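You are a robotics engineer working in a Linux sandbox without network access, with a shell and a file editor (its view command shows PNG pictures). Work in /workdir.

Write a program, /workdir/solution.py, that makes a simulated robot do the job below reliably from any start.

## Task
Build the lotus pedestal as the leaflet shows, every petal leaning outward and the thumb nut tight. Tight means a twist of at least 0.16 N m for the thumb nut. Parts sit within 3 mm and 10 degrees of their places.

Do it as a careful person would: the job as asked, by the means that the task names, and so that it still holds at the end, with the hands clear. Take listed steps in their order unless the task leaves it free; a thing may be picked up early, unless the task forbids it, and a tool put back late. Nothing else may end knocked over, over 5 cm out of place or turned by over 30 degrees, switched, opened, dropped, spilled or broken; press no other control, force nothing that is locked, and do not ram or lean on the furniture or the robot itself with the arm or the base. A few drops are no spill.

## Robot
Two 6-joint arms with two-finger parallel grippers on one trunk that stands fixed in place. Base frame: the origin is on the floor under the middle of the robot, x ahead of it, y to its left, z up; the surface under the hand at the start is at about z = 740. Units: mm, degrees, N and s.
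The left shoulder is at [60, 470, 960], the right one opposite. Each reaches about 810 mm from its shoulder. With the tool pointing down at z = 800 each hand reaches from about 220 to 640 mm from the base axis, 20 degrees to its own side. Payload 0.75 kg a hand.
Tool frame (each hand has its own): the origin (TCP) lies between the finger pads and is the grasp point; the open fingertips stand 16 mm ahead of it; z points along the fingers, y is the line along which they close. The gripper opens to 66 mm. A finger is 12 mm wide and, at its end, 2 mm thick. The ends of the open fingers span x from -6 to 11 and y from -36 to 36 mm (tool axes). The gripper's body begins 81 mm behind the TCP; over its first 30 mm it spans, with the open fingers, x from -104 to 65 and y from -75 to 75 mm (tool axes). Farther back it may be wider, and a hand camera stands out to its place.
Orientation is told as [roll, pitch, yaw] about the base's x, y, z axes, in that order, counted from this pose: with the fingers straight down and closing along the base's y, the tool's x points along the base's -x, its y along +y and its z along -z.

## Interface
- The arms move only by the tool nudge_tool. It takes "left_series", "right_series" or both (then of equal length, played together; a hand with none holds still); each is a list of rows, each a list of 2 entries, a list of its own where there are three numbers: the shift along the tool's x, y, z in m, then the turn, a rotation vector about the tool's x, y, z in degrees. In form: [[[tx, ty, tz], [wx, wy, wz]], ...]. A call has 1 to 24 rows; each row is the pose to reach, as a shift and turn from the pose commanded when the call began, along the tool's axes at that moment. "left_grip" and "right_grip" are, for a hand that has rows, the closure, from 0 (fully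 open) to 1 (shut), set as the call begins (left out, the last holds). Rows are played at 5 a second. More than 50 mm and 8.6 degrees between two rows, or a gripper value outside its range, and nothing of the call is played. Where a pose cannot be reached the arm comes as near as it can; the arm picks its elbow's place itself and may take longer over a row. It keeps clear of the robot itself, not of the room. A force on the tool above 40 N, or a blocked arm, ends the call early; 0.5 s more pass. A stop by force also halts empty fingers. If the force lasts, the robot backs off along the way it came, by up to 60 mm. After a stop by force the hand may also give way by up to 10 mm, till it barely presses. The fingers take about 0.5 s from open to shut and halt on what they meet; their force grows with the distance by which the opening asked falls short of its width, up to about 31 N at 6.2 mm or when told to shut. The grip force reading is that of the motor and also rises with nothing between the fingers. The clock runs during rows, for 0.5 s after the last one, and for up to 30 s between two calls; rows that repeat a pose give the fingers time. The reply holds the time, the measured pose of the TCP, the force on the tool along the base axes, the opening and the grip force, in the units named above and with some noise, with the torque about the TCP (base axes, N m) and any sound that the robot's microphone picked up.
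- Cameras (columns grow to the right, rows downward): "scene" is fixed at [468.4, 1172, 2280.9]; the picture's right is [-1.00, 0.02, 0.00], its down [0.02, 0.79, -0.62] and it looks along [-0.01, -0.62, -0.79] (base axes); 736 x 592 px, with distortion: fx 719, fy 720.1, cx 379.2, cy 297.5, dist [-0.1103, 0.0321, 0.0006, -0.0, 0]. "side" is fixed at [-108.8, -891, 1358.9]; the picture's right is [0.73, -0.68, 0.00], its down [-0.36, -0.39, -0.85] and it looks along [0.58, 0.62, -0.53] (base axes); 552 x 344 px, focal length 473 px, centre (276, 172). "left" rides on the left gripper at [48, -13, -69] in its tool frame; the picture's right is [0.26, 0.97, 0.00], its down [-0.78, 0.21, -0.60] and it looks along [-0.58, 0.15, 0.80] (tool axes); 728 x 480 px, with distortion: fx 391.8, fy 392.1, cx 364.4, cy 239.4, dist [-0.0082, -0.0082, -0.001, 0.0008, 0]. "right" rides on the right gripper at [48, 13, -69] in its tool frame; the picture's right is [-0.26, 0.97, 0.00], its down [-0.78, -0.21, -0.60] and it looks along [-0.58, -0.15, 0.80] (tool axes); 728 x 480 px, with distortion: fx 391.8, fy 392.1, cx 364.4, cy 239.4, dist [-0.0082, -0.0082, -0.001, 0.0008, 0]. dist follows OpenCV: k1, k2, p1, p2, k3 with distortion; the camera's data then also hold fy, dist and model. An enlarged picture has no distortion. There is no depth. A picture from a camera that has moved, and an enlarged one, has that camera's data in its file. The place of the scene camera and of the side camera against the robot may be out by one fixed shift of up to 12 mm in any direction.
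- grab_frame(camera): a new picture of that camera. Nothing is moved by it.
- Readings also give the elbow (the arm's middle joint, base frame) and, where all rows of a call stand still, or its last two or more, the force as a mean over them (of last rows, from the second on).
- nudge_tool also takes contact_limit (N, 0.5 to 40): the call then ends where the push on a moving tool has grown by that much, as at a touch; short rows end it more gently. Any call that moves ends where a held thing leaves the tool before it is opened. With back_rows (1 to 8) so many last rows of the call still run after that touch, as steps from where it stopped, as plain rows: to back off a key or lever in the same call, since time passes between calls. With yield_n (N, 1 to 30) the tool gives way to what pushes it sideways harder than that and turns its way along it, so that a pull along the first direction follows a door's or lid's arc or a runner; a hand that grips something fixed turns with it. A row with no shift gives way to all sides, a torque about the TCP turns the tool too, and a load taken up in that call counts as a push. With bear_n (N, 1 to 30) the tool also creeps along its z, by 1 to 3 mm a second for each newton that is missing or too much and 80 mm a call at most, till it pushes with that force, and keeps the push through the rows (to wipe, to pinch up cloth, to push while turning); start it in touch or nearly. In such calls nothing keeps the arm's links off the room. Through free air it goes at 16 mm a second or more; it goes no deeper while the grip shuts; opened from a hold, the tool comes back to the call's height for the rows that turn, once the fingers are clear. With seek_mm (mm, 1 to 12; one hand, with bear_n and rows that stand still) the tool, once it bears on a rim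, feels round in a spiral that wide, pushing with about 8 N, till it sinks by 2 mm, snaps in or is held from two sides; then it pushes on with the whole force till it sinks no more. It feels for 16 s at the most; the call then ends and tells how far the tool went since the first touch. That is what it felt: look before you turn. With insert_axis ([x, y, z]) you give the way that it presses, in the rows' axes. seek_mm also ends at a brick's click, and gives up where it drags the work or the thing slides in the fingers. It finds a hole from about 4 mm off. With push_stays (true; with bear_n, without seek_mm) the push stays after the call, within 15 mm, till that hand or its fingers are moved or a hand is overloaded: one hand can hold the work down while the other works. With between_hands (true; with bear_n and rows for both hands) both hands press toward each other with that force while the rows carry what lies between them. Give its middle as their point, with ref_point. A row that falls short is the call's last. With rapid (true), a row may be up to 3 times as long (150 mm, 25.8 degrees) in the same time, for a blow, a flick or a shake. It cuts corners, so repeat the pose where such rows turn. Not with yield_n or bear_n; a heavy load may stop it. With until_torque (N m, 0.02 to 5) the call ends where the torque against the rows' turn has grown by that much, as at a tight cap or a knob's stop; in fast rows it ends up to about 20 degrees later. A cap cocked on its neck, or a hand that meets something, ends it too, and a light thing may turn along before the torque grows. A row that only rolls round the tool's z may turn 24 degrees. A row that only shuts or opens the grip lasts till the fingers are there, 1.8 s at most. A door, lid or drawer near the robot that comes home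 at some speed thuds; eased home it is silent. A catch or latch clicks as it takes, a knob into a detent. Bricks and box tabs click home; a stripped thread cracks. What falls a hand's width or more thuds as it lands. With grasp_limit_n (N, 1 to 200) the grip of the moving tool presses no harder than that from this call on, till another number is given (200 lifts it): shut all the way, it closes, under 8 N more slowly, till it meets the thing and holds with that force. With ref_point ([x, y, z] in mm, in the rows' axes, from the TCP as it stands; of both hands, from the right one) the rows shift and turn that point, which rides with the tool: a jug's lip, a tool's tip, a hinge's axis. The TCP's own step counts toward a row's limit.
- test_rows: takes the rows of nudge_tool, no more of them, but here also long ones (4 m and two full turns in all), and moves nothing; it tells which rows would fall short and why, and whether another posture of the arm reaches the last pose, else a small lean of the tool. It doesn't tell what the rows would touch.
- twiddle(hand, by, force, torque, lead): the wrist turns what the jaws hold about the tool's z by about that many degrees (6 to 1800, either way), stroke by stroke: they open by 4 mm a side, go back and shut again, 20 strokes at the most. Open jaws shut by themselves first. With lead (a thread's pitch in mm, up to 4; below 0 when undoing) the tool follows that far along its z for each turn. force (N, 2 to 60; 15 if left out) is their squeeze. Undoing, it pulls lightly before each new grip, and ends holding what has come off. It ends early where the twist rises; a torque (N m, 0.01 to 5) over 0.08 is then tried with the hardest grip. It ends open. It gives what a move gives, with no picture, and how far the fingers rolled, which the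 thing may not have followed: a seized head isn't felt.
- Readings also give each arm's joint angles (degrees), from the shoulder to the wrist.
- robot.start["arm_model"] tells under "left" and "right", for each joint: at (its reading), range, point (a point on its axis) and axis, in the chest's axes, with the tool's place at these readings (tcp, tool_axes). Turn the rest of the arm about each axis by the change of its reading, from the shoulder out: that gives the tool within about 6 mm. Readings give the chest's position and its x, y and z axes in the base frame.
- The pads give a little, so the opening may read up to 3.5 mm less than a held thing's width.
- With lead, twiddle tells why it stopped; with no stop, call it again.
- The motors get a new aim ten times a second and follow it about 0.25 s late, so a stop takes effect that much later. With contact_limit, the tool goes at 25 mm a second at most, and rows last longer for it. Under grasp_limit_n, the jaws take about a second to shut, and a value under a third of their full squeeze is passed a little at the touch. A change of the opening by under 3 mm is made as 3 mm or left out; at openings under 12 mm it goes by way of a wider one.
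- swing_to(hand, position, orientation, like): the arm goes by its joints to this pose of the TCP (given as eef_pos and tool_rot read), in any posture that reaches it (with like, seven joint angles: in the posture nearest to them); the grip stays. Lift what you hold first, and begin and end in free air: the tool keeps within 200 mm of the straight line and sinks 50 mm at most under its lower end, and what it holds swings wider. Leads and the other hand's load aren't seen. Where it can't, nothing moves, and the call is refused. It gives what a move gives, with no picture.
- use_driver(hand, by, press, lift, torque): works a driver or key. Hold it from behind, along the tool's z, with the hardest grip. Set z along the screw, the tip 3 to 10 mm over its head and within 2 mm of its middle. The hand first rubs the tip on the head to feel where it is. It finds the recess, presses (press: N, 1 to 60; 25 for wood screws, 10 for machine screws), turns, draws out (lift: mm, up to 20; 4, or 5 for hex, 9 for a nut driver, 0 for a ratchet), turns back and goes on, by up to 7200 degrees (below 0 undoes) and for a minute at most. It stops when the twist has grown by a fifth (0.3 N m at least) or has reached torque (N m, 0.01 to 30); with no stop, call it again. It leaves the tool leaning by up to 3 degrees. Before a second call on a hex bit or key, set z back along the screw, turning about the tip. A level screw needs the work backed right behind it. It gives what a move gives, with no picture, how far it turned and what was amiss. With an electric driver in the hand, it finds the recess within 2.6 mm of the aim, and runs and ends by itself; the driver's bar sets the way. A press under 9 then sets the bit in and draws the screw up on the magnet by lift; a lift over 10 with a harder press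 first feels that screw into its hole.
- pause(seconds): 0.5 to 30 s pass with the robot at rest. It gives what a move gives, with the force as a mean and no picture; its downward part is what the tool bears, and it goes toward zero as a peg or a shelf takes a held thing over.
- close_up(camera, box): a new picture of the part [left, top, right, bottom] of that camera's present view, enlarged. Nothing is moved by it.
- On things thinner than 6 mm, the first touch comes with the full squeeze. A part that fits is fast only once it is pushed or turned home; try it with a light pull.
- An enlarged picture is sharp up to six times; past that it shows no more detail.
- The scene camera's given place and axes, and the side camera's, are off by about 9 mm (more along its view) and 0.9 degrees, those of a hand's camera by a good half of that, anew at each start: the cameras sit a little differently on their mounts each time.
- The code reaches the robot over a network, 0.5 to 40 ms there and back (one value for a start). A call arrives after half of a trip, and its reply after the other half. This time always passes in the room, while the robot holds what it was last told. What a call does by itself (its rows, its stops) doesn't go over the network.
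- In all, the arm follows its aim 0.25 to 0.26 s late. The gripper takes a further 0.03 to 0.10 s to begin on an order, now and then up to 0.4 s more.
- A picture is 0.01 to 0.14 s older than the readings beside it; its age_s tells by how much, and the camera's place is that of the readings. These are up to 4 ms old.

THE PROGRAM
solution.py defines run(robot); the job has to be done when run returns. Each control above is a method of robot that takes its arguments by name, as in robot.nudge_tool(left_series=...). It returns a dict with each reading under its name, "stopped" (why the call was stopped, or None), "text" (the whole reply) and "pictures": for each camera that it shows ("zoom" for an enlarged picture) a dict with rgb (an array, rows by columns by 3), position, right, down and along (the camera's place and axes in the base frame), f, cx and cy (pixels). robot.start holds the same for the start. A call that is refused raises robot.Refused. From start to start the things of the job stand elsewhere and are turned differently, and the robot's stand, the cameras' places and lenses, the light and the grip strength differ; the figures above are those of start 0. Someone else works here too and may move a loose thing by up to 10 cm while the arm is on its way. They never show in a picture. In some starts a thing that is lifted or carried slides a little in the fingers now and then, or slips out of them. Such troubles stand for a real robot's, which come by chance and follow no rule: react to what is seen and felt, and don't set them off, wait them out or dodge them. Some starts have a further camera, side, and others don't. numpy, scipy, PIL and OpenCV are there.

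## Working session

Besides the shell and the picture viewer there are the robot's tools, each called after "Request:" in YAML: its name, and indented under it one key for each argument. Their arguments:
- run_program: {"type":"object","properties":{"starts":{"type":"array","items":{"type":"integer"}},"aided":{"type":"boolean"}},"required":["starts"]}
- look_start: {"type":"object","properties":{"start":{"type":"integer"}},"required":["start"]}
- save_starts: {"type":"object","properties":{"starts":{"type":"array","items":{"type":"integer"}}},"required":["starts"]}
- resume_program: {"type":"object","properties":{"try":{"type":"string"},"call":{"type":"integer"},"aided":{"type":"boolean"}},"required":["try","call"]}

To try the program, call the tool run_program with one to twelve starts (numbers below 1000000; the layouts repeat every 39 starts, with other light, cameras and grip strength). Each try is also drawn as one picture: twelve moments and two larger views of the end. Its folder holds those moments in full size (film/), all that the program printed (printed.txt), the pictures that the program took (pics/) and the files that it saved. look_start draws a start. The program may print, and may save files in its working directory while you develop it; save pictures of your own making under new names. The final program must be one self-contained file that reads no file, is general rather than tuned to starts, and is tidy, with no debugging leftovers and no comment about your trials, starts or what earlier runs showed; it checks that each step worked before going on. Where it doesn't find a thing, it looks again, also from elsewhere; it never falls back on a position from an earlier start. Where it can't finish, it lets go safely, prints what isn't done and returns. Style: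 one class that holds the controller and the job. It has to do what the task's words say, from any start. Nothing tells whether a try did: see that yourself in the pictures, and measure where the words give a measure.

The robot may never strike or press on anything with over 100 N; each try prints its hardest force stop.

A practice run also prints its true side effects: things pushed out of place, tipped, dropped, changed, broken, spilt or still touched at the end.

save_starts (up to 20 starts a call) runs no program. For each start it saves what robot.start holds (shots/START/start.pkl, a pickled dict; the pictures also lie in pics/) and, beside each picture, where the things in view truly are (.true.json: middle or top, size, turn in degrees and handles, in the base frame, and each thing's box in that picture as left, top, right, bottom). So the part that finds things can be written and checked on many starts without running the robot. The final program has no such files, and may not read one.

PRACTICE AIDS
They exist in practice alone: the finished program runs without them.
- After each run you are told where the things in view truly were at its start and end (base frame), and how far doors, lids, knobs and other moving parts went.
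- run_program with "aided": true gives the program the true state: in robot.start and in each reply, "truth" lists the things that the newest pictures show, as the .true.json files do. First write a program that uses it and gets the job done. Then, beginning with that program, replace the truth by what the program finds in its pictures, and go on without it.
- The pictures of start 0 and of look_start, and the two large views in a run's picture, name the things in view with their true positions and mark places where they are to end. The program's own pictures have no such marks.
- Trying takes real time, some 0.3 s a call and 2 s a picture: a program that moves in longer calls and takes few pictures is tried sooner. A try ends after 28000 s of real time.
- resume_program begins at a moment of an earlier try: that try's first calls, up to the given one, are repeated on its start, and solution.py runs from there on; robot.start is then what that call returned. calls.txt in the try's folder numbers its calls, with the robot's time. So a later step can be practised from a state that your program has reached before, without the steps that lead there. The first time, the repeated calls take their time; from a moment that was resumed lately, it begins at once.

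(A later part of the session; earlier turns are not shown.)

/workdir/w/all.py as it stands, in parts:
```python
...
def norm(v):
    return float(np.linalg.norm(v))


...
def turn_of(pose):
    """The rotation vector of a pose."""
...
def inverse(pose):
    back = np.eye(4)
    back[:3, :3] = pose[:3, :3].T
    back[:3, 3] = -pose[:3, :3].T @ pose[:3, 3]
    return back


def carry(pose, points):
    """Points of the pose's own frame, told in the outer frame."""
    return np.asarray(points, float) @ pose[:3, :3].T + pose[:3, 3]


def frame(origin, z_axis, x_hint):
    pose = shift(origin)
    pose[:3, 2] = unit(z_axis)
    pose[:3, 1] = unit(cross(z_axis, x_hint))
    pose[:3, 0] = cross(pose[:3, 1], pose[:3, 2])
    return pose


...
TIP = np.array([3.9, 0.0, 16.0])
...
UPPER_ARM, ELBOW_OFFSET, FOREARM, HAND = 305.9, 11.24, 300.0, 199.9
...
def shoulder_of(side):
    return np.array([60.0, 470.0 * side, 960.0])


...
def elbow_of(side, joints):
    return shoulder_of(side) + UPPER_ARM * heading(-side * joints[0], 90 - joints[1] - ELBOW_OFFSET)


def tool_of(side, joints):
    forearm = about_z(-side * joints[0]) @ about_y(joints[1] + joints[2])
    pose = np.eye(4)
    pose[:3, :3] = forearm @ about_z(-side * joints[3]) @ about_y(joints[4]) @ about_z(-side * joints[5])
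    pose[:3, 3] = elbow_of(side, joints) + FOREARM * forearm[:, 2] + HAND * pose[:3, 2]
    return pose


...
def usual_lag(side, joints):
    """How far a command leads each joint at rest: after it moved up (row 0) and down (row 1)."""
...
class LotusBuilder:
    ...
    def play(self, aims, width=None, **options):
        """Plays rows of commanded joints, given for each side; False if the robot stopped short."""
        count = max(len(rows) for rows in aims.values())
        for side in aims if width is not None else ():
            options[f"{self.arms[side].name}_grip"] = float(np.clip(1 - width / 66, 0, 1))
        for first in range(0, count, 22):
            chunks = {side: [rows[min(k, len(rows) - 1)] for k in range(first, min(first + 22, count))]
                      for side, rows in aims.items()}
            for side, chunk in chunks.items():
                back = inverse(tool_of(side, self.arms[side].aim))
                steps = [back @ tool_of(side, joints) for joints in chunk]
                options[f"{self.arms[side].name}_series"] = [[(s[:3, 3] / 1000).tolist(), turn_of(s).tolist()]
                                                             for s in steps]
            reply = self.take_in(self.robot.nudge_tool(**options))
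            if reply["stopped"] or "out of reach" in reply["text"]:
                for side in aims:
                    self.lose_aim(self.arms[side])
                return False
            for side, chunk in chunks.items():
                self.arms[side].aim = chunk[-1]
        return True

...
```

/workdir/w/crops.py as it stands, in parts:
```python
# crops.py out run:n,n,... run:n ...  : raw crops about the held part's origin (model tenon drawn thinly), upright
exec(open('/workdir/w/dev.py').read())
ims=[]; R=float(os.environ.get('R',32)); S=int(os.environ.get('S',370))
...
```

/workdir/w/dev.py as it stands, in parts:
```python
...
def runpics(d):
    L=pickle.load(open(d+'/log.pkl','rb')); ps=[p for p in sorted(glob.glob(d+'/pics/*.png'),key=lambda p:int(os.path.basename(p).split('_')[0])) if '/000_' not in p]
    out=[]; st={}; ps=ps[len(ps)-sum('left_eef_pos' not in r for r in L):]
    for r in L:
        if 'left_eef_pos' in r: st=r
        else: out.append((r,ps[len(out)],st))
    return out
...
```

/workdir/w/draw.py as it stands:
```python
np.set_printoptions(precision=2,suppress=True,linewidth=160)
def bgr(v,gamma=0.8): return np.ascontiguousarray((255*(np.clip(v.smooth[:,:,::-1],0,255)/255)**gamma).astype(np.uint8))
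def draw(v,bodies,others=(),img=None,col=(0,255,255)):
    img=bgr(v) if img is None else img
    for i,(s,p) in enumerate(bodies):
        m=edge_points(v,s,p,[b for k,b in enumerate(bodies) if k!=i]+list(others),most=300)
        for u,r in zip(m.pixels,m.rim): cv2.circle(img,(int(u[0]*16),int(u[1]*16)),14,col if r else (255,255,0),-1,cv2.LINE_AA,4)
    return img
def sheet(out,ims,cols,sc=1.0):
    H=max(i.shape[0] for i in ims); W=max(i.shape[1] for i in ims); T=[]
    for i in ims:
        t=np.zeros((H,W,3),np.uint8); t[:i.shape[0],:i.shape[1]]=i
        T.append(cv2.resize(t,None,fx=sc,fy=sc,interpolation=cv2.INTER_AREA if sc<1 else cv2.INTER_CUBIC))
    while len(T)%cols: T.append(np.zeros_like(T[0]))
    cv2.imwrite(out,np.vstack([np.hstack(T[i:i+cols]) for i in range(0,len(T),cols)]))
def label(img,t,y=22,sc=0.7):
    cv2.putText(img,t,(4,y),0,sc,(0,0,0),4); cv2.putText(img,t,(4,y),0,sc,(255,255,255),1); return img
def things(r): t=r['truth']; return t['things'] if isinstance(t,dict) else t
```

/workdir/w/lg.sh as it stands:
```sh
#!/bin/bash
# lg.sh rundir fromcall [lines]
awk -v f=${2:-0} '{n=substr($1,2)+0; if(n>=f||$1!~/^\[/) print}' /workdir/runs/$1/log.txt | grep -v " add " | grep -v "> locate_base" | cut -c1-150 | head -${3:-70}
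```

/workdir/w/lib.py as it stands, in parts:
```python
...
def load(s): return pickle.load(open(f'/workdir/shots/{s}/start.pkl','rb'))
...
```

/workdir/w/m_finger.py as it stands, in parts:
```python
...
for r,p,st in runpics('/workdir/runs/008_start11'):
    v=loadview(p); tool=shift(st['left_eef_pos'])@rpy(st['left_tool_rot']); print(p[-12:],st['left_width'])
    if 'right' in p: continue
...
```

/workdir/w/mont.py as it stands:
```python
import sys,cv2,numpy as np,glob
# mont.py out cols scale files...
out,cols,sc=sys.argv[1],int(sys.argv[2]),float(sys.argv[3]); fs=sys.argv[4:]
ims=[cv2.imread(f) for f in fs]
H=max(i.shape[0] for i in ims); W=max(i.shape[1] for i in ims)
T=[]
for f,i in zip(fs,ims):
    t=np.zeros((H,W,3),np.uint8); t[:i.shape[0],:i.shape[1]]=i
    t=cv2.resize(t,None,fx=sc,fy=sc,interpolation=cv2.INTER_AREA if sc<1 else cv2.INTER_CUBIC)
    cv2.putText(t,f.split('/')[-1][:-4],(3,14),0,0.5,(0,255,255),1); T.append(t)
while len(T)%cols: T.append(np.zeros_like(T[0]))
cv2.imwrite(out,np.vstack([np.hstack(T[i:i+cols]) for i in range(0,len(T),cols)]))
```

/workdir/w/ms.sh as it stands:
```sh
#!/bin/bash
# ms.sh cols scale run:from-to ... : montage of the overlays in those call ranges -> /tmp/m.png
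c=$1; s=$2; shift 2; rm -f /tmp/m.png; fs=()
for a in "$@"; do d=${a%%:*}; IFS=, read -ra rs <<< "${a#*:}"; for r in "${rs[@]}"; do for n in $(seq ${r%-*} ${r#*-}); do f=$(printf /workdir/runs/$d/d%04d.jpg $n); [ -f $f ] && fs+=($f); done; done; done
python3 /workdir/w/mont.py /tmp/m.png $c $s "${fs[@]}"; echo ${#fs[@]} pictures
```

```bash
cd /workdir && cat > /tmp/e5.py <<'EOF'
exec(open('/workdir/w/dev.py').read())
np.set_printoptions(precision=2,suppress=True,linewidth=200)
R=np.load('/tmp/lag.npy'); R=R[(R[:,3]==0)&(R[:,4]==0)&(R[:,5]<12)]
R=R[(np.abs(R[:,12:18])[:,[0,1,2,4]]>0.6).all(1)]
q,dq,lag,da=R[:,6:12],R[:,12:18],R[:,18:24],R[:,24:30]
U=np.array([np.where(r[12:18]>0,*usual_lag(int(r[1]),r[6:12])) for r in R]); res=np.clip(lag-U,-2,2)
for j in range(6):
    for sg in (1,-1): m=sg*dq[:,j]>0; res[m,j]-=np.median(res[m,j])
print(len(R)); print(np.corrcoef(res.T))
mad=lambda e:1.48*np.median(np.abs(e-np.median(e,0)),0)
for lo,hi in ((19,50),(50,70),(70,95),(95,150)):
    m=np.where((q[:,2]>lo)&(q[:,2]<=hi))[0]; E=[]
    for i in m:
        s=int(R[i,1]); a,b=tool_of(s,q[i]),tool_of(s,q[i]+res[i]); w=lambda t:t[:3,3]-HAND*t[:3,2]
        F=frame([0,0,0],w(a)-shoulder_of(s),Z)[:3,:3]
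        E.append(np.r_[F.T@(b[:3,3]-a[:3,3]),F.T@(w(b)-w(a)),turn_of(inverse(a)@b)])
    print(lo,hi,len(m),mad(np.array(E)))
# reading noise: calls in which an arm stands still
L=pickle.load(open('/workdir/runs/027_start2/log.pkl','rb')); D=[]; p=None
for e in L:
    if 'left_eef_pos' not in e: continue
    if p is not None and 'left_series' not in e['kw'] and 'left_series' not in p['kw'] and e['call']=='nudge_tool': D.append(np.r_[np.subtract(e['left_eef_pos'],p['left_eef_pos']),np.subtract(e['left_tool_rot'],p['left_tool_rot']),np.subtract(e['left_joint angles'],p['left_joint angles'])])
    p=e
print(np.array(D).std(0), mad(np.array(D)))
print(L[300]['text'][:900] if 'text' in L[300] else L[301]['text'][:900])
EOF
python3 /tmp/e5.py
```

```text
3510
[[ 1.   -0.04 -0.02 -0.23 -0.03  0.47]
 [-0.04  1.   -0.36  0.01  0.09 -0.04]
 [-0.02 -0.36  1.   -0.03 -0.63  0.02]
 [-0.23  0.01 -0.03  1.   -0.02 -0.58]
 [-0.03  0.09 -0.63 -0.02  1.    0.01]
 [ 0.47 -0.04  0.02 -0.58  0.01  1.  ]]
19 50 231 [1.24 1.08 1.04 1.01 1.03 0.85 0.24 0.2  0.18]
50 70 638 [1.34 1.12 1.   1.2  1.18 0.88 0.25 0.22 0.18]
70 95 1277 [1.34 1.07 0.97 1.42 1.07 0.83 0.21 0.23 0.19]
95 150 1364 [1.14 0.99 1.07 1.19 1.   0.94 0.19 0.22 0.18]
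[0.13 0.16 0.32 0.04 0.05 0.04 0.03 0.05 0.   0.05 0.04 0.03 0.03] [0.   0.15 0.15 0.   0.   0.   0.   0.   0.   0.   0.   0.   0.  ]
time_s: 476.9
left_eef_pos: [403.8, 6.0, 904.5]
left_tool_rot: [35.4, 71.5, 92.1]
left_ft_force: [-3.2, 1.6, 0.9]
left_moment: [0.01, -0.06, 0.0]
left_width: 65.5
left_grip_force: 0.0
left_joint angles: [34.0, 54.0, 0.0, 62.1, 76.2, 84.3, 75.4]
left_elbow: [290.0, 315.0, 1088.2]
right_eef_pos: [313.6, -38.5, 894.4]
right_tool_rot: [34.0, -0.7, -129.1]
right_ft_force: [-1.9, -6.4, -1.2]
right_moment: [0.08, 0.03, 0.08]
right_width: 5.5
right_grip_force: 27.9
right_joint angles: [71.5, 41.4, 0.0, 65.2, -31.3, 87.7, -154.4]
right_elbow: [136.9, -238.9, 1146.0]
right joints allow a turn about the tool's z of: [330.0, -20.0]
chest position: [-0.1, 0.1, 960.1]
chest axes: [[1.0, 0.0, 0.0], [0.0, 1.0, 0.0], [0.0, 0.0, 1.0]]
```

```bash
cd /workdir && cat > /tmp/e5.py <<'EOF'
exec(open('/workdir/w/dev.py').read())
np.set_printoptions(precision=3,suppress=True,linewidth=200)
R=np.load('/tmp/lag.npy'); R=R[(R[:,3]==0)&(R[:,4]==0)]
R=R[(np.abs(R[:,12:18])[:,[1,2]]>0.6).all(1)]
q,dq,lag,da=R[:,6:12],R[:,12:18],R[:,18:24],R[:,24:30]
def feats(side,qq):
    def h(x):
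        t=tool_of(side,x); return np.array([elbow_of(side,x)[2],t[2,3]-HAND*t[2,2],t[2,3]])
    h0=h(qq); return np.array([-(h(qq+0.01*e)-h0)/np.radians(0.01) for e in np.eye(6)])
G=np.array([feats(int(r[1]),r[6:12]) for r in R])   # lever of elbow, wrist, tcp about each joint
J=np.array([[ (carry(tool_of(int(r[1]),r[6:12]+0.01*e),TIP)-carry(tool_of(int(r[1]),r[6:12]),TIP))/0.01 for e in np.eye(6)] for r in R])
np.savez('/tmp/f.npz',R=R,G=G,J=J)
short=R[:,5]<12
for j in range(6):
    for sg in (1,-1):
        m=(sg*dq[:,j]>0.6)&short&(q[:,2]>45)
        cols={0:[],1:[0,1,2],2:[1,2],3:[2],4:[2],5:[]}[j]
        A=np.c_[np.ones(m.sum()),G[m][:,j][:,cols]/100]; y=lag[m,j]; w=np.ones(len(y))
        for _ in range(6): x=np.linalg.lstsq(A*w[:,None],y*w,rcond=None)[0]; e=y-A@x; w=1/np.sqrt(1+(e/.5)**2)
        print(j,sg,m.sum(),x,'mad',round(1.48*np.median(np.abs(e)),3))
EOF
python3 /tmp/e5.py
```

```text
0 1 1846 [0.199] mad 0.147
0 -1 1639 [-0.137] mad 0.146
1 1 2627 [ 0.35  -0.075 -0.034 -0.054] mad 0.198
1 -1 2163 [-0.776 -0.235 -0.148 -0.131] mad 0.212
2 1 2516 [ 0.189 -0.017 -0.007] mad 0.244
2 -1 2274 [-0.143 -0.211 -0.014] mad 0.31
3 1 2061 [ 0.174 -0.252] mad 0.202
3 -1 1793 [-0.157 -0.225] mad 0.234
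4 1 2231 [ 0.185 -0.098] mad 0.233
4 -1 2364 [-0.274 -0.132] mad 0.254
5 1 2220 [0.257] mad 0.272
5 -1 1839 [-0.171] mad 0.294
```

```bash
cd /workdir && cat > /tmp/e5.py <<'EOF'
exec(open('/workdir/w/dev.py').read())
np.set_printoptions(precision=2,suppress=True,linewidth=200)
Z_=np.load('/tmp/f.npz'); R,G,J=Z_['R'],Z_['G']/100,Z_['J']
q,dq,lag=R[:,6:12],R[:,12:18],R[:,18:24]
old=np.array([usual_lag(int(r[1]),r[6:12]) for r in R])
new=np.zeros_like(old); new[:]=[[0.2,0.35,0.12,0.17,0.19,0.26],[-0.14,-0.78,-0.15,-0.16,-0.27,-0.17]]
new[:,0,1]-=G[:,1]@[.075,.034,.054]; new[:,1,1]-=G[:,1]@[.235,.148,.131]; new[:,1,2]-=G[:,2]@[0,.21,.014]
new[:,:,3]-=0.24*G[:,3,2:]; new[:,:,4]-=0.115*G[:,4,2:]
way=(dq<0).astype(int); short=R[:,5]<12
for name,M in (('old',old),('new',new)):
  for gain,onlyshort in ((0.4,0),(0.2,0),(0.1,0),(0.05,0),(0.1,1),(0,0)):
    err=[]; key=None
    for i in range(len(R)):
        pass
    err=np.zeros((len(R),3))
    for ri in np.unique(R[:,0]):
      for s in (1,-1):
        le=np.zeros((2,6))
        for i in np.where((R[:,0]==ri)&(R[:,1]==s))[0]:
            went=np.abs(dq[i])>0.25; sur=(lag[i]-(M[i]+le)[way[i],np.arange(6)])*went
            err[i]=sur@J[i]
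            if short[i] or not onlyshort: le[way[i],np.arange(6)]+=gain*np.clip(sur,-.6,.6)
    e=np.linalg.norm(err,axis=1); print(name,gain,onlyshort,'short',np.percentile(e[short],[50,90,97,99]),'long',np.percentile(e[~short],[50,90,97]))
EOF
python3 /tmp/e5.py
```

```text
old 0.4 0 short [ 1.91  4.62 12.3  20.15] long [ 2.68 16.7  22.51]
old 0.2 0 short [ 1.77  4.32 12.26 19.86] long [ 2.53 16.54 22.63]
old 0.1 0 short [ 1.74  4.23 12.07 20.38] long [ 2.55 16.43 22.07]
old 0.05 0 short [ 1.81  4.32 11.97 19.97] long [ 2.63 16.12 21.73]
old 0.1 1 short [ 1.71  4.01 12.51 20.48] long [ 2.55 16.84 22.95]
old 0 0 short [ 2.23  5.35 11.31 18.41] long [ 3.18 15.47 20.73]
new 0.4 0 short [ 1.69  3.85 12.26 21.9 ] long [ 2.22 18.11 24.56]
new 0.2 0 short [ 1.5   3.33 12.24 21.56] long [ 1.96 18.02 24.59]
new 0.1 0 short [ 1.4   3.07 12.52 21.91] long [ 1.87 18.15 24.91]
new 0.05 0 short [ 1.34  2.94 12.44 22.03] long [ 1.82 18.19 25.52]
new 0.1 1 short [ 1.32  2.98 12.69 22.29] long [ 1.81 18.81 26.05]
new 0 0 short [ 1.46  2.99 12.81 22.59] long [ 1.96 19.03 26.29]
```

```bash
cd /workdir && cat > /tmp/e5.py <<'EOF'
exec(open('/workdir/w/dev.py').read())
np.set_printoptions(precision=1,suppress=True,linewidth=200)
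for d in sorted(glob.glob('/workdir/runs/02[47]_*')):
    L=pickle.load(open(d+'/log.pkl','rb')); last=None
    for i,e in enumerate(L):
        if e.get('stopped') and 'left the tool' in e['stopped'] and last is not None:
            for s,nm in ((1,'left'),(-1,'right')):
                if nm+'_series' in e['kw'] or 'read' not in e: continue
                nxt=[x for x in L[i+1:] if 'read' in x][0]
                print(d[-11:],e['n'],nm,'idle: lag before',last['aim'][s]-last['read'][s],'moved',e['read'][s]-last['read'][s], (nxt['read'][s]-e['read'][s]) if nm+'_series' not in nxt['kw'] else '')
        if 'read' in e: last=e
EOF
python3 /tmp/e5.py | head -24; python3 - <<'EOF'
import pickle
L=pickle.load(open('/workdir/runs/027_start9/log.pkl','rb'))
print([ (e['n'],e['stopped'],list(e['kw'])) for e in L if e.get('stopped')][:4]); print([(e['n'],e['kw']['hand']) for e in L if e['call']=='swing_to'])
EOF
```

```text
024_start11 168 left idle: lag before [ 0.2 -1.7  0.5 -0.5 -0.7  0.4] moved [-0.  -0.1  0.1  0.  -0.  -0. ] 
024_start12 823 left idle: lag before [-0.3 -0.8 -0.3  0.9 -0.5 -0.8] moved [0. 0. 0. 0. 0. 0.] [0. 0. 0. 0. 0. 0.]
/024_start3 866 left idle: lag before [ 0.3 -1.1 -0.  -0.6 -0.6  0.7] moved [0. 0. 0. 0. 0. 0.] [0. 0. 0. 0. 0. 0.]
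/024_start3 896 left idle: lag before [ 0.2 -1.7 -0.  -0.2 -0.7  0.1] moved [ 0.  -0.   0.1 -0.4 -0.1  0.2] [ 0. -0.  0.  0.  0.  0.]
/024_start5 321 right idle: lag before [-0.4 -1.8 -0.8  0.   0.9  0.2] moved [ 0. -0. -0.  0. -0. -0.] [-0.  0. -0.  0. -0.  0.]
/024_start6 745 left idle: lag before [ 0.  -0.7 -0.3 -0.1 -0.4 -0. ] moved [-0. -0.  0.  0. -0.  0.] [0. 0. 0. 0. 0. 0.]
/024_start7 738 left idle: lag before [ 0.2 -0.5 -0.3 -0.4 -0.1  0.3] moved [0. 0. 0. 0. 0. 0.] 
/027_start0 449 left idle: lag before [-0.1 -0.7  0.2  0.1 -0.  -0.3] moved [-0.1  0.   0.2 -0.2  0.2 -0.1] 
027_start12 592 left idle: lag before [-0.1 -2.  -0.2  0.2 -0.1  0.3] moved [-0.  -0.1  0.1  0.3 -0.1 -0.3] [-0.  -0.   0.1  0.  -0.  -0. ]
027_start12 609 right idle: lag before [ 0.6 -2.1 -0.7  0.5  0.3  0.2] moved [ 0.2  0.  -0.1  0.3  0.1 -0.1] [ 0.  -0.  -0.   0.1  0.   0. ]
027_start12 610 right idle: lag before [ 0.4 -2.1 -0.6  0.2  0.2  0.3] moved [ 0.  -0.  -0.   0.1  0.   0. ] [ 0.3  0.1 -0.   0.   0.1  0. ]
027_start12 673 left idle: lag before [ 0.2 -2.2 -0.6  0.3  0.2  0.5] moved [-0.  -0.1 -0.1 -0.4  0.2  0.2] 
027_start14 447 left idle: lag before [ 0.1 -2.5  0.1  0.4  0.1  0.2] moved [ 0.1 -0.1  0.2  0.3 -0.1 -0. ] 
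027_start14 1112 left idle: lag before [ 0.6 -2.2 -0.5 -1.6  0.   1.9] moved [0. 0. 0. 0. 0. 0.] [0. 0. 0. 0. 0. 0.]
027_start16 268 left idle: lag before [ 0.2 -2.3  0.   0.6 -0.1 -0.2] moved [ 0.  -0.   0.1  0.2 -0.2 -0.3] [ 0.   0.  -0.  -0.1 -0.  -0.1]
027_start16 288 left idle: lag before [ 0.6 -3.6  0.3  0.7 -0.2  0.5] moved [-0.1 -0.   0.1  0.3 -0.  -0.1] [ 0.  -0.  -0.   0.   0.  -0.1]
027_start16 314 left idle: lag before [ 0.4 -2.1 -0.3  0.7  0.1  0.4] moved [ 0.3 -0.1  0.1  0.5  0.   0.2] [ 0.  0.  0. -0. -0. -0.]
027_start21 1096 left idle: lag before [-0.3 -1.1 -0.5  0.9 -0.1 -0.9] moved [0. 0. 0. 0. 0. 0.] [0. 0. 0. 0. 0. 0.]
027_start33 294 left idle: lag before [ 0.2 -2.  -0.6  0.3  0.2  0.5] moved [-0.2  0.  -0.1 -0.   0.1  0.2] 
027_start33 865 right idle: lag before [ 0.2 -0.4  0.2  0.2 -0.5 -0. ] moved [-0.   0.   0.1 -0.3  0.   0.2] 
/027_start7 81 right idle: lag before [-0.  -0.9 -0.5 -0.  -0.  -0.1] moved [-0. -0. -0.  0.  0.  0.] 
/027_start7 428 right idle: lag before [-0.1 -1.2 -0.1  0.2  0.1 -0. ] moved [ 0.  0.  0. -0. -0. -0.] [ 0.   0.  -0.1 -0.   0.1  0. ]
/027_start7 451 left idle: lag before [ 3.4 -1.4 -0.1  2.1 -0.4 -1.1] moved [ 3.3  0.2 -0.   1.7  0.2 -1. ] [ 0. -0.  0.  0.  0.  0.]
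/027_start7 452 left idle: lag before [ 0.  -1.5 -0.1  0.4 -0.6 -0.1] moved [ 0. -0.  0.  0.  0.  0.] [-0.4 -0.1 -0.  -0.3 -0.  -0.1]
[(490, 'stopped in row 4 (left hand): the held thing left the tool; the commanded pose is now the measured one', ['left_series']), (709, 'stopped in row 5 (right hand): the held thing left the tool; the commanded pose is now the measured one', ['right_series']), (734, 'stopped in row 1 (right hand): the held thing left the tool; the commanded pose is now the measured one', ['grasp_limit_n', 'left_grip', 'left_series']), (848, 'stopped in row 4 (right hand): the torque grew by the amount asked; the commanded pose is now the measured one', ['until_torque', 'right_series'])]
[(2, 'left'), (4, 'right'), (494, 'left'), (713, 'right'), (768, 'left'), (986, 'right')]
```

```bash
cd /workdir && cat src/j_stack.py src/l_nut.py
```

```text
    # ------------------------------------------------------------ the base and its post

    def put_base(self, pose):
        for thing in self.built():
            thing.pose = pose @ thing.seat

    def assembly(self):
        """The base with all that is built onto it, as one kind of thing."""
        return Record(shape=joined([(thing.kind.shape, thing.seat) for thing in self.built()]), tint=None)

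    def watch(self, arm, frame_points=None):
        """Takes a free hand to where it has the whole base in view, out of the other's way."""
        toward = self.azimuth_of(arm, self.base.pose[:3, 3])
        wishes = [(abs(aside) / 30 + abs(rise - 38) / 20 + abs(distance - 370) / 50, toward + aside * arm.side, rise, distance)
                  for aside in (10, -10, 30, -35, 55) for rise in (38, 50, 26, 64) for distance in (370, 300)]
        points = carry(self.base.pose, [[0, 0, 60], [0, 0, POST_TOP]])
        frame_points = self.base_frame() if frame_points is None else frame_points
        return need(self.look_at(arm, points, wishes, self.built(), frame_points), "can't get a look at the base")

    def base_frame(self):
        return carry(self.base.pose, np.vstack([circle(95, 0, 8), circle(60, POST_TOP + 30, 8)]))

    def locate_base(self, arm, view=None):
        """Brings the base's pose up to date from where the arm watches it, and seeks it if it was moved."""
        whole, others = self.assembly(), self.shapes(self.built())
        holder = self.other(arm)
        others += [(holder.load.kind.shape, self.tool(holder) @ holder.load.hold)] if holder.load else []
        view = view or self.look(arm, self.base_frame())
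        found = fit_across([view], whole, self.base.pose, [5, 5, 1.5, 0.4, 0.4, 4], others)
        if found.support < 0.62:
            guesses = [(whole, self.base.pose @ turn(Z * yaw), ON_A_LEVEL) for yaw in range(-180, 180, 6)]
            wide = self.look(arm)
            sought = best_match([wide], guesses if self.built(*PETALS) else guesses[25:35], 130, [], tried=8)
            found = sought if sought and sought.support > found.support + 0.05 else found
            need(found.support > 0.5, "the base isn't to be seen")
            self.put_base(upright([*found.pose[:2, 3], TABLE], bearing(found.pose[:2, 0])))
            self.review([wide], self.base.pose[:3, 3], 60)
        self.put_base(upright([*found.pose[:2, 3], TABLE], bearing(found.pose[:2, 0])))
        return view

    def true_view(self, view, things, others=()):
        """Corrects a view's camera so that it sees built things where they are known to be."""
        whole = Record(shape=joined([(thing.kind.shape, thing.seat) for thing in things]), tint=None)
        middle = shift(carry(self.base.pose, whole.shape.points).mean(0) * [0, 0, 1] - Z * TABLE)
        whole.shape = joined([(whole.shape, inverse(middle))])
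        pose = self.base.pose @ middle
        found = fit_across([view], whole, pose, [3, 3, 2.5, 0.5, 0.5, 1.5], [*self.shapes(things), *others])
        if found.support > 0.5:
            view.pose, view.error = pose @ inverse(found.pose) @ view.pose, 0.35
        return found.support

    def threading(self, arm, kind, hold, width):
        """The best way to lower a part so held over the post, or None."""
        level, obstacles = LEVELS[kind.name], self.obstacles()
        seats = [upright(Z * level, yaw) for yaw in range(0, 360, 60 if kind.period == 60 else 12)]
        options = [Record(cost=0.0, seat=seat, pose=self.base.pose @ shift(Z * (POST_TOP + 14 - level)) @ seat @ inverse(hold))
                   for seat in seats]
        best = None
        for option in self.ranked(arm, options)[:7]:
            seated = self.base.pose @ option.seat @ inverse(hold)
            for option.drop in (0, 6, 12, 20):
                poses = [shift(Z * (option.drop + rise)) @ seated for rise in (0, 15, 35)]
                room = self.room_for(arm, poses, min(width + 10, 66), obstacles)
                if room > 1.5:
                    option.cost += option.drop / 5 + (1 - room / 10) ** 2 + self.strain(arm, self.reach(arm, poses[0]))
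                    best = option if best is None or option.cost < best.cost else best
                    break
        return best

    def plan_hub_grasp(self, arm, thing):
        """The grasp with which a round part is best put on the post; else any, to lay it down better."""
        by_style = {}
        for tilt in (0, 15, 25, 35, 45, 52):
            for flip in (0, 180):
                grasps = hub_grasps(thing.kind, tilt, flip)
                clear = list(islice(self.clear_grasps(arm, thing, grasps), 4))
                if clear:
                    by_style[tilt, flip] = min(clear, key=lambda grasp: grasp.cost)
        for (tilt, _), grasp in by_style.items():
            if thing.kind is NUT:
                grasp.cost += tilt
            else:
                way = self.threading(arm, thing.kind, grasp.hold, grasp.width)
                grasp.cost += way.cost + (tilt / 60) ** 2 if way else 20 + tilt / 20
        return min(by_style.values(), key=lambda grasp: grasp.cost, default=None)

    def aim_over_post(self, arm, way):
        """Holds the part just over the post, and measures it against the post with both cameras."""
        load, watcher = arm.load, self.other(arm)
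        hover = shift(Z * (POST_TOP + 14 - way.seat[2, 3])) @ self.base.pose @ way.seat
        need(self.bring(arm, hover @ inverse(load.hold)), "no way to the post")
        need(arm.load, f"the {load.kind.name} slipped")
        part = self.tool(arm) @ load.hold
        top = np.vstack([corners_of(load.kind, part), carry(self.base.pose, circle(45, POST_TOP - 90, 6))])
        views = [self.watch(watcher, top), self.look(arm, top)]
        seen = [self.true_view(view, self.built(), [(load.kind.shape, part)]) for view in views]
        need(max(seen) > 0.5, "the post isn't where it was")
        need(self.measure_load(arm, views, [3, 3, 3, 4, 4, 4]) > 0.5, f"the {load.kind.name} isn't seen in the jaws")

    def lower(self, arm, pose, pace, sway):
        """Lowers the tool to the pose, swaying where it is held up; tells how far above it stays."""
        self.glide(arm, shift(-Z * 1.5) @ pose, pace, free=False)
        for radius in sway:
            short = self.tool(arm)[2, 3] - pose[2, 3]
            if short < 2.0 or not arm.load:
                break
            press = shift(Z * max(short - 7, -3)) @ pose
            around = [moved(press, np.r_[heading(angle) * radius, 0, 0, 1.2 * radius * np.sin(np.radians(2 * angle + 40))])
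                      for angle in range(0, 361, 45)] + [press]
            route = [joints for joints in (self.reach(arm, place) for place in around) if joints is not None]
            self.follow({arm.side: route or [self.joints(arm)]}, 2 * radius, False)
            if self.tool(arm)[2, 3] - pose[2, 3] < short - 2:
                self.glide(arm, shift(-Z * 2.5) @ pose, pace, free=False)
        return self.tool(arm)[2, 3] - pose[2, 3]

    def put_on_post(self, arm):
        """Lowers the held round part over the post, down to its seat."""
        load, watcher = arm.load, self.other(arm)
        kind, level = load.kind, LEVELS[load.kind.name]
        self.locate_base(watcher, self.watch(watcher))
        way = self.threading(arm, kind, load.hold, load.width)
        if way is None:
            self.lay_down(arm)
            return self.arrange_base()
        self.aim_over_post(arm, way)
        seated = self.base.pose @ way.seat @ inverse(load.hold)
        over = shift(Z * (POST_TOP - 8 - level)) @ seated
        self.glide(arm, shift(Z * 12) @ over)
        self.settle(arm, shift(Z * 12) @ over, load.hold[:3, 3])
        short = self.lower(arm, shift(Z * max(168 - level, 0)) @ seated, 9, (1.5, 3))
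        if short < 4 and level + way.drop < 168:
            short = self.lower(arm, shift(Z * way.drop) @ seated, 14, (1.5, 1.5, 2.5))
        if short > 5 and arm.load and self.tool(arm)[2, 3] - seated[2, 3] > 165 - level:
            self.glide(arm, shift(Z * 25) @ over, 14, free=False)
            need(False, f"the {kind.name} doesn't go over the post")
        self.let_go(arm, load.width + 12)
        self.confirm_seated(watcher, kind, way.seat)

    def confirm_seated(self, watcher, kind, seat):
        """Takes a part for built in, if the watching hand sees it on its seat."""
        view = self.look(watcher, self.base_frame())
        thing = self.add(Record(kind=kind, pose=self.base.pose @ seat), seat)
        self.locate_base(watcher, view)
        self.true_view(view, self.built())
        fits = [fit(view, kind.shape, shift(Z * rise) @ thing.pose, [1, 1, 2, 1, 1, 3], self.shapes([thing]), None, (8, 4))
                for rise in np.arange(0, POST_TOP - seat[2, 3], 4)]
        found = max(fits, key=lambda match: match.support + 0.1 * (match is fits[0]))
        if found.support < 0.45 or found.pose[2, 3] - thing.pose[2, 3] > 2.5:
            self.forget(thing)
            need(False, f"the {kind.name} isn't on its seat")

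    def handle(self):
        """The width and height at which the base is gripped: by its post, until the seed pod hides that."""
        top = self.built(NUT) or self.built(POD)
        return (top[0].kind.grip[0], top[0].seat[2, 3] + top[0].kind.grip[1]) if top else (16, 171)

    def shift_base(self, arm, target):
        """Lifts the base a little, or slides it, to the target; False if the arm can't."""
        obstacles, handle = self.obstacles(arm, self.built()), self.handle()
        lift = 0 if self.built(POD) else 8 if self.base_can_slide(target, obstacles) else 42
        change, opening = step_between(self.base.pose, target), min(handle[0] + 18, 66)
        options = [Record(cost=(tilt / 25) ** 2, hold=hub_hold(handle, azimuth, tilt, flip))
                   for azimuth in range(30, 390, 60) for tilt in (0, 12, 25, 40) for flip in (0, 180)[:2 if tilt else 1]]
        for option in options:
            option.pose = self.base.pose @ inverse(option.hold)
            end = self.reach(arm, target @ inverse(option.hold))
            option.cost += np.inf if end is None else self.strain(arm, end)
        stack = [(thing.kind.solid, thing.pose) for thing in self.built()]
        for option in self.ranked(arm, options):
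            poses = [shift(Z * lift) @ moved(self.base.pose, change * part) @ inverse(option.hold)
                     for part in np.linspace(0, 1, 3 + int(max(norm(change[:3]) / 15, abs(change[5]) / 8)))]
            route = [self.reach(arm, pose) for pose in poses]
            away = unit(Z * 0.3 - option.pose[:3, 2])
            if (option.cost == np.inf or self.room_for(arm, poses, handle[0] + 8, obstacles) < 4
                    or np.abs(np.diff(route, axis=0)).max() > 35
                    or self.room_for(arm, [shift(away * back) @ option.pose for back in (0, 20, 44)], opening, stack) < 1
                    or not self.travel(arm, shift(away * 44) @ option.pose, width=min(opening + 6, 66))):
                continue
            self.grip_base(arm, option.hold, away)
            sag = np.array([0, -1.0, -0.55, 0, 0, 0]) * (lift > 0)
            self.follow({arm.side: [joints + sag for joints in route]}, 12, False)
            self.follow({arm.side: self.line(arm, self.tool(arm), target @ inverse(option.hold)) or route[-1:]}, 5, False)
            self.put_base(target)
            self.let_go(arm, opening + 2, away)
            return True
        return False

    def base_can_slide(self, target, obstacles):
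        return all(self.clearance([(BASE.solid, shift(Z * 4) @ between(self.base.pose, target, part))], obstacles,
                                  5, table=False) >= 4 for part in np.linspace(0, 1, 9))

    def grip_base(self, arm, hold, away):
        """Looks from close by, and shuts the jaws on the base's handle."""
        width, height = self.handle()
        view = self.look(arm, carry(self.base.pose, np.vstack([circle(45, 110, 6), circle(5, POST_TOP, 6)])))
        camera, spot = view.pose, carry(self.base.pose, Z * height)
        need(self.true_view(view, self.built()) > 0.5, "the base isn't where it was")
        pose = shift(carry(camera @ inverse(view.pose), spot) - spot) @ self.base.pose @ inverse(hold)
        self.glide(arm, pose, 16, width=min(width + 18, 66))
        self.settle(arm, pose, tolerance=1.3, tries=2)
        if not -5 < self.grip(arm, 0) - width < 3.5:
            self.let_go(arm, width + 24, away)
            need(False, "the grip on the base failed")

    def base_place(self):
        """The nearest free place for the base at which the right hand can stand upright over its post."""
        here = self.base.pose[:3, 3]
        places = np.array([here + [x, y, 8] for x in range(-160, 161, 8) for y in range(-240, 241, 8)])
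        room = np.min([distances(*body, places) for body in self.obstacles(spare=self.built())], axis=0) - 87
        edge = carry(inverse(self.table), places)[:, 0] + self.table_size[0]
        right, left = (np.linalg.norm((places - shoulder_of(side))[:, :2], axis=1) for side in (-1, 1))
        way = np.linalg.norm((places - here)[:, :2], axis=1)
        spans = ([(right - 515) / 14, (left - 700) / 45] if len(self.built(*PETALS)) == 12
                 else [(right - 535) / 30, (left - 635) / 22])
        faults = [*spans, (88 - edge) / 12, (28 - room) / 14]
        costs = (np.maximum(faults, 0) ** 2).sum(0) + way / 200 + (0.8 + 99 * (room < 5)) * (way > 0)
        return places[costs.argmin()] - 8 * Z

    def arrange_base(self, yaw=0.0):
        """Brings the base to a handy place and turns it by yaw, with the right hand if that is free."""
        arm = self.arms[1 if self.arms[-1].load else -1]
        watcher = self.other(arm)
        self.locate_base(*([arm, self.watch(arm)] if watcher.load else [watcher, self.watch(watcher)]))
        place = self.base_place()
        for part in (1, 0.5):
            target = between(self.base.pose, upright(place, bearing(self.base.pose[:2, 0]) + yaw), part)
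            if norm(step_between(self.base.pose, target)) < 1 or self.shift_base(arm, target):
                return self.locate_base(*([arm, self.watch(arm)] if watcher.load else [watcher]))
        need(False, "the base can't be moved")


    # ------------------------------------------------------------ the thumb nut

    def set_on_stud(self, arm):
        """Lowers the held nut over the stud's tip and gives it a first turn."""
        load, watcher = arm.load, self.other(arm)
        if angle_between(load.hold[:3, 2], -Z) > 8 or norm(load.hold[:2, 3]) > 4.5:
            return self.lay_down(arm)
        self.locate_base(watcher, self.watch(watcher))
        seats = [upright(Z * POST_TOP, yaw) for yaw in range(0, 360, 15)]
        ways = self.ranked(arm, [Record(cost=0.0, seat=seat, pose=shift(Z * 16) @ self.base.pose @ seat @ inverse(load.hold))
                                 for seat in seats])
        if not ways:
            self.lay_down(arm)
            return self.arrange_base()
        self.aim_over_post(arm, ways[0])
        entry = self.base.pose @ ways[0].seat @ inverse(load.hold)
        offset = self.peck(arm, entry, np.zeros(3), 3.6)
        if offset is None:
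            self.draw_back(arm, [Z * 25])
            need(False, "the thumb nut doesn't go over the stud")
        self.glide(arm, shift(offset - Z * 11) @ entry, 4, free=False)
        arm.load = None
        self.grip(arm, 42)
        self.add(Record(kind=NUT, pose=self.base.pose @ shift(Z * (POST_TOP - 10))), shift(Z * (POST_TOP - 10)))

    def wrist(self, arm, joints):
        """The hand's angle about its own axis; it grows in the sense that tightens."""
        return -arm.side * joints[5]

    def upright_over(self, arm, place, angle):
        """The pose of the tool upright at the place with the hand at that angle, or None if that is out of reach."""
        joints = joints_of(arm.side, frame(place, -Z, X))
        pose = None if joints is None else tool_of(arm.side, np.r_[joints[:5], arm.offsets[5] - arm.side * angle])
        return None if pose is None or self.reach(arm, pose) is None else pose

    def roll(self, arm, place, angle, step=23, width=None, **options):
        """Turns the upright hand to that angle. Rolling shakes the other joints loose, so their friction isn't led."""
        goal = joints_of(arm.side, frame(place, -Z, X)) - arm.offsets
        aim = np.r_[(goal + (usual_lag(arm.side, goal) + arm.learnt_lag).mean(0))[:5], arm.aim[5]]
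        rows = self.within_limits(arm, [aim] * (1 if width is None else 3))
        rows += list(np.linspace(aim, np.r_[aim[:5], -arm.side * angle], 2 + int(abs(angle - self.wrist(arm, aim)) / step))[1:])
        return self.play({arm.side: rows}, width, **options)

    def sight_nut(self, watcher):
        """Measures where the base stands and how far down the stud the nut is."""
        nut = self.built(NUT)[0]
        view = self.locate_base(watcher)
        self.true_view(view, self.built(BASE, *STACK[:-1], *PETALS))
        fits = [fit_across([view], NUT, self.base.pose @ shift(Z * height), [1, 1, 3, 1, 1, 1], self.shapes([nut]))
                for height in np.arange(LEVELS[NUT.name], POST_TOP - 2, 4)]
        found = max(fits, key=lambda match: match.support)
        nut.seen = found.support > 0.4
        if found.support > 0.55:
            nut.seat = shift(Z * (found.pose[2, 3] - TABLE))
            nut.pose = self.base.pose @ nut.seat
        return nut

    def straddle(self, arm, nut, angle):
        """Brings the open, upright hand round the nut at that angle; tells where the tool then stands.

        Small misses are left alone: the jaws draw the base under the hand's axis.
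        """
        place, here = nut.pose[:3, 3] + Z * (TIP[2] + NUT.grip[1] + 0.5), self.tool(arm)[:3, 3]
        near = norm((here - place)[:2]) < 5 and abs(here[2] - place[2]) < 12
        if near:
            place[:2] = (here + 0.25 * (place - here))[:2]
        pose = self.upright_over(arm, place, angle)
        need(pose is not None, "the thumb nut is out of reach")
        if near:
            self.roll(arm, place, angle, width=42)
        else:
            self.withdraw(arm)
            need(self.bring(arm, shift(Z * 30) @ pose, width=56), "no way to the thumb nut")
            self.settle(arm, shift(Z * 30) @ pose, TIP * Z, 1.2)
            self.glide(arm, pose, 12, free=False)
        self.settle(arm, pose, TIP * Z, 2.0, 2)
        return place

    def withdraw(self, arm):
        """Lifts an empty hand that is about the stud clear of it."""
        if norm(self.tool(arm)[:3, 3] - carry(self.base.pose, Z * POST_TOP)) < 70:
            self.let_go(arm, 56, Z)

    def turn_nut(self):
        """Turns the nut down the stud stroke by stroke, and tightens it."""
        arm = min(self.arms.values(), key=lambda arm: norm(shoulder_of(arm.side) - self.base.pose[:3, 3]) + 25 * arm.side)
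        watcher, toward = self.other(arm), self.azimuth_of(self.other(arm), self.base.pose[:3, 3])
        if self.upright_over(arm, carry(self.base.pose, Z * (POST_TOP + 43)), 0) is None:
            self.withdraw(arm)
            return self.arrange_base()
        wishes = [(abs(aside) / 60 + rise / 40, toward + aside, rise, 330)
                  for aside in range(-60, 61, 20) for rise in (15, 25, 35)]
        need(self.look_at(watcher, carry(self.base.pose, circle(15, 160, 6)), wishes, self.built()),
             "can't get a look at the thumb nut")
        seated = self.twist > 0.12
        for _ in range(14):
            nut = self.sight_nut(watcher)
            place = self.straddle(arm, nut, 0 if seated else -STROKE)
            if self.grip(arm, 0) < 12 and not nut.seen:
                self.forget(nut)
                self.withdraw(arm)
                need(False, "the thumb nut isn't on the stud")
            if abs(arm.width - NUT.grip[0] + 1.5) < 2:
                step = 23 if nut.seat[2, 3] > LEVELS[NUT.name] + 1 else 12
                seated = seated or not self.roll(arm, place - Z * 4, STROKE - 20, step, until_torque=0.14) or arm.moment > 0.11
                seated = seated and self.tighten(arm, place)
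            self.grip(arm, 42)
            if self.twist >= TIGHT:
                return self.withdraw(arm)
        need(False, "the thumb nut doesn't get tight")

    def tighten(self, arm, place):
        """Turns the gripped nut by degrees, bearing down so that the base stays; False if it still runs free."""
        moments = []
        while len(moments) < 9 and self.twist < TIGHT and arm.width > NUT.grip[0] - 2.5:
            self.roll(arm, place - Z * 16, self.wrist(arm, arm.aim) + 2.5)
            moments.append(arm.moment)
            self.twist = max(self.twist, sum(moments[-2:]) / 2)
            if len(moments) > 2 and max(moments[-3:]) < 0.12:
                return False
        return True
```

```bash
cd /workdir && bash w/lg.sh 027_start0 956 34;  echo ...; bash w/lg.sh 027_start0 1040 40
```

```text
[957 1427s]  settle right -> 0.89
[958 1429s]  lower right -> -0.37
[959 1430s]  lower right -> 0.67
[960 1431s]  grip right -> 66.00
[961 1432s]  > confirm_seated left seed pod [0.0 0.0 161.0 0.0 0.0 -24.0]
[963 1432s]   true_view view962 -> 0.62
[963 1432s] > fetch right thumb nut@[392.5 -447.6 738.7]
[963 1432s]  > inspect right thumb nut@[392.5 -447.6 738.7]
[965 1437s]  plan_hub_grasp right -> {width=28 style=(0,180) cost=0.00 opening=42 room=10.00}
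[965 1437s]  > take right thumb nut@[393.0 -447.0 738.3] {width=28 style=(0,180) cost=0.00 opening=42 room=10.00}
[970 1442s]   settle right -> 0.89
[971 1443s]   settle right -> 1.07
[972 1444s]   grip right -> 26.50
[974 1445s]   measure_load right -> 0.89 [0.1 -0.1 1.0 -1.0 0.7 -0.1]
[974 1445s] > set_on_stud right
[980 1452s]  true_view view979 -> 0.49
[980 1452s]  true_view view980 -> 0.34
[980 1452s]  !! set_on_stud RuntimeError("the post isn't where it was")
[980 1452s] > set_on_stud right
[986 1456s]  true_view view985 -> 0.48
[986 1456s]  true_view view986 -> 0.43
[986 1456s]  !! set_on_stud RuntimeError("the post isn't where it was")
[986 1456s] > set_on_stud right
[993 1460s]  true_view view992 -> 0.49
[993 1460s]  true_view view993 -> 0.49
[993 1460s]  !! set_on_stud RuntimeError("the post isn't where it was")
[993 1460s] > lay_down right
[996 1467s]  grip right -> 42.50
[997 1469s] > fetch right thumb nut@[500.0 -510.0 741.0]
[997 1469s]  > inspect right thumb nut@[500.0 -510.0 741.0]
[999 1471s]  plan_hub_grasp right -> {width=28 style=(0,0) cost=0.00 opening=42 room=10.00}
[999 1471s]  > take right thumb nut@[498.4 -509.5 740.4] {width=28 style=(0,0) cost=0.00 opening=42 room=10.00}
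[1003 1474s]   settle right -> 0.80
[1004 1476s]   settle right -> 0.85
...
[1040 1510s]   measure_load right -> 0.91 [-2.2 -0.2 1.5 0.4 0.8 -0.6]
[1040 1510s] > set_on_stud right
[1046 1517s]  true_view view1045 -> 0.48
[1046 1517s]  true_view view1046 -> 0.49
[1046 1517s]  !! set_on_stud RuntimeError("the post isn't where it was")
[1046 1517s] > set_on_stud right
[1053 1521s]  true_view view1052 -> 0.52
[1053 1521s]  true_view view1053 -> 0.43
[1053 1521s]  measure_load right -> 0.79 [-0.1 -0.0 1.9 -0.1 -0.7 -1.4]
[1056 1524s]  settle right -> 1.48
[1060 1528s]  settle right -> 1.46
[1063 1531s]  settle right -> 0.82
[1064 1533s]  peck right -> [0.8 1.0 0.0]
[1066 1535s]  grip right -> 41.50
[1066 1535s] > turn_nut
[1070 1538s]  true_view view1069 -> 0.64
[1070 1538s]  sight_nut left -> thumb nut@[387.9 -76.8 939.0]
[1070 1538s]  > straddle right thumb nut@[387.9 -76.8 939.0] -155.00
[1071 1542s]   roll -155.00 True q6 -154.29 M 0.00 w 41.50 err [-0.1 -0.6 -3.3] yaw 53.22
[1072 1542s]   settle right -> 1.00
[1073 1543s]  grip right -> 5.10
[1074 1544s]  grip right -> 56.20
[1075 1546s]  !! turn_nut RuntimeError("the thumb nut isn't on the stud")
[1075 1546s] > search_for thumb nut
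[1075 1546s]  > survey right 30.40
[1091 1568s] > fetch right thumb nut@[589.0 -467.2 747.0]
[1091 1568s]  > inspect right thumb nut@[589.0 -467.2 747.0]
[1095 1576s]   identify_afresh thumb nut@[589.0 -467.2 747.0] -> thumb nut@[589.0 -467.2 747.0]
[1095 1576s]   !! inspect RuntimeError("the thumb nut isn't where it was")
[1095 1576s] > search_for thumb nut
[1095 1576s]  > survey right -44.83
[1112 1602s] > fetch left thumb nut@[375.4 61.8 755.0]
[1112 1602s]  > inspect left thumb nut@[375.4 61.8 755.0]
[1116 1609s]   identify_afresh thumb nut@[375.4 61.8 755.0] -> thumb nut@[375.4 61.8 755.0]
[1116 1609s]   !! inspect RuntimeError("the thumb nut isn't where it was")
[1116 1609s] > search_for thumb nut
[1116 1609s]  > survey right 35.72
[1133 1636s] > fetch right thumb nut@[589.7 -467.0 747.0]
[1133 1636s]  > inspect right thumb nut@[589.7 -467.0 747.0]
[1137 1643s]   identify_afresh thumb nut@[589.7 -467.0 747.0] -> thumb nut@[589.7 -467.0 747.0]
```

```bash
cd /workdir && rm -f /tmp/m.png; bash w/ms.sh 4 0.55 027_start0:976,979,980,1052,1053,1068,1069,1093,1095,1114,1116,1162
```

```text
11 pictures
```

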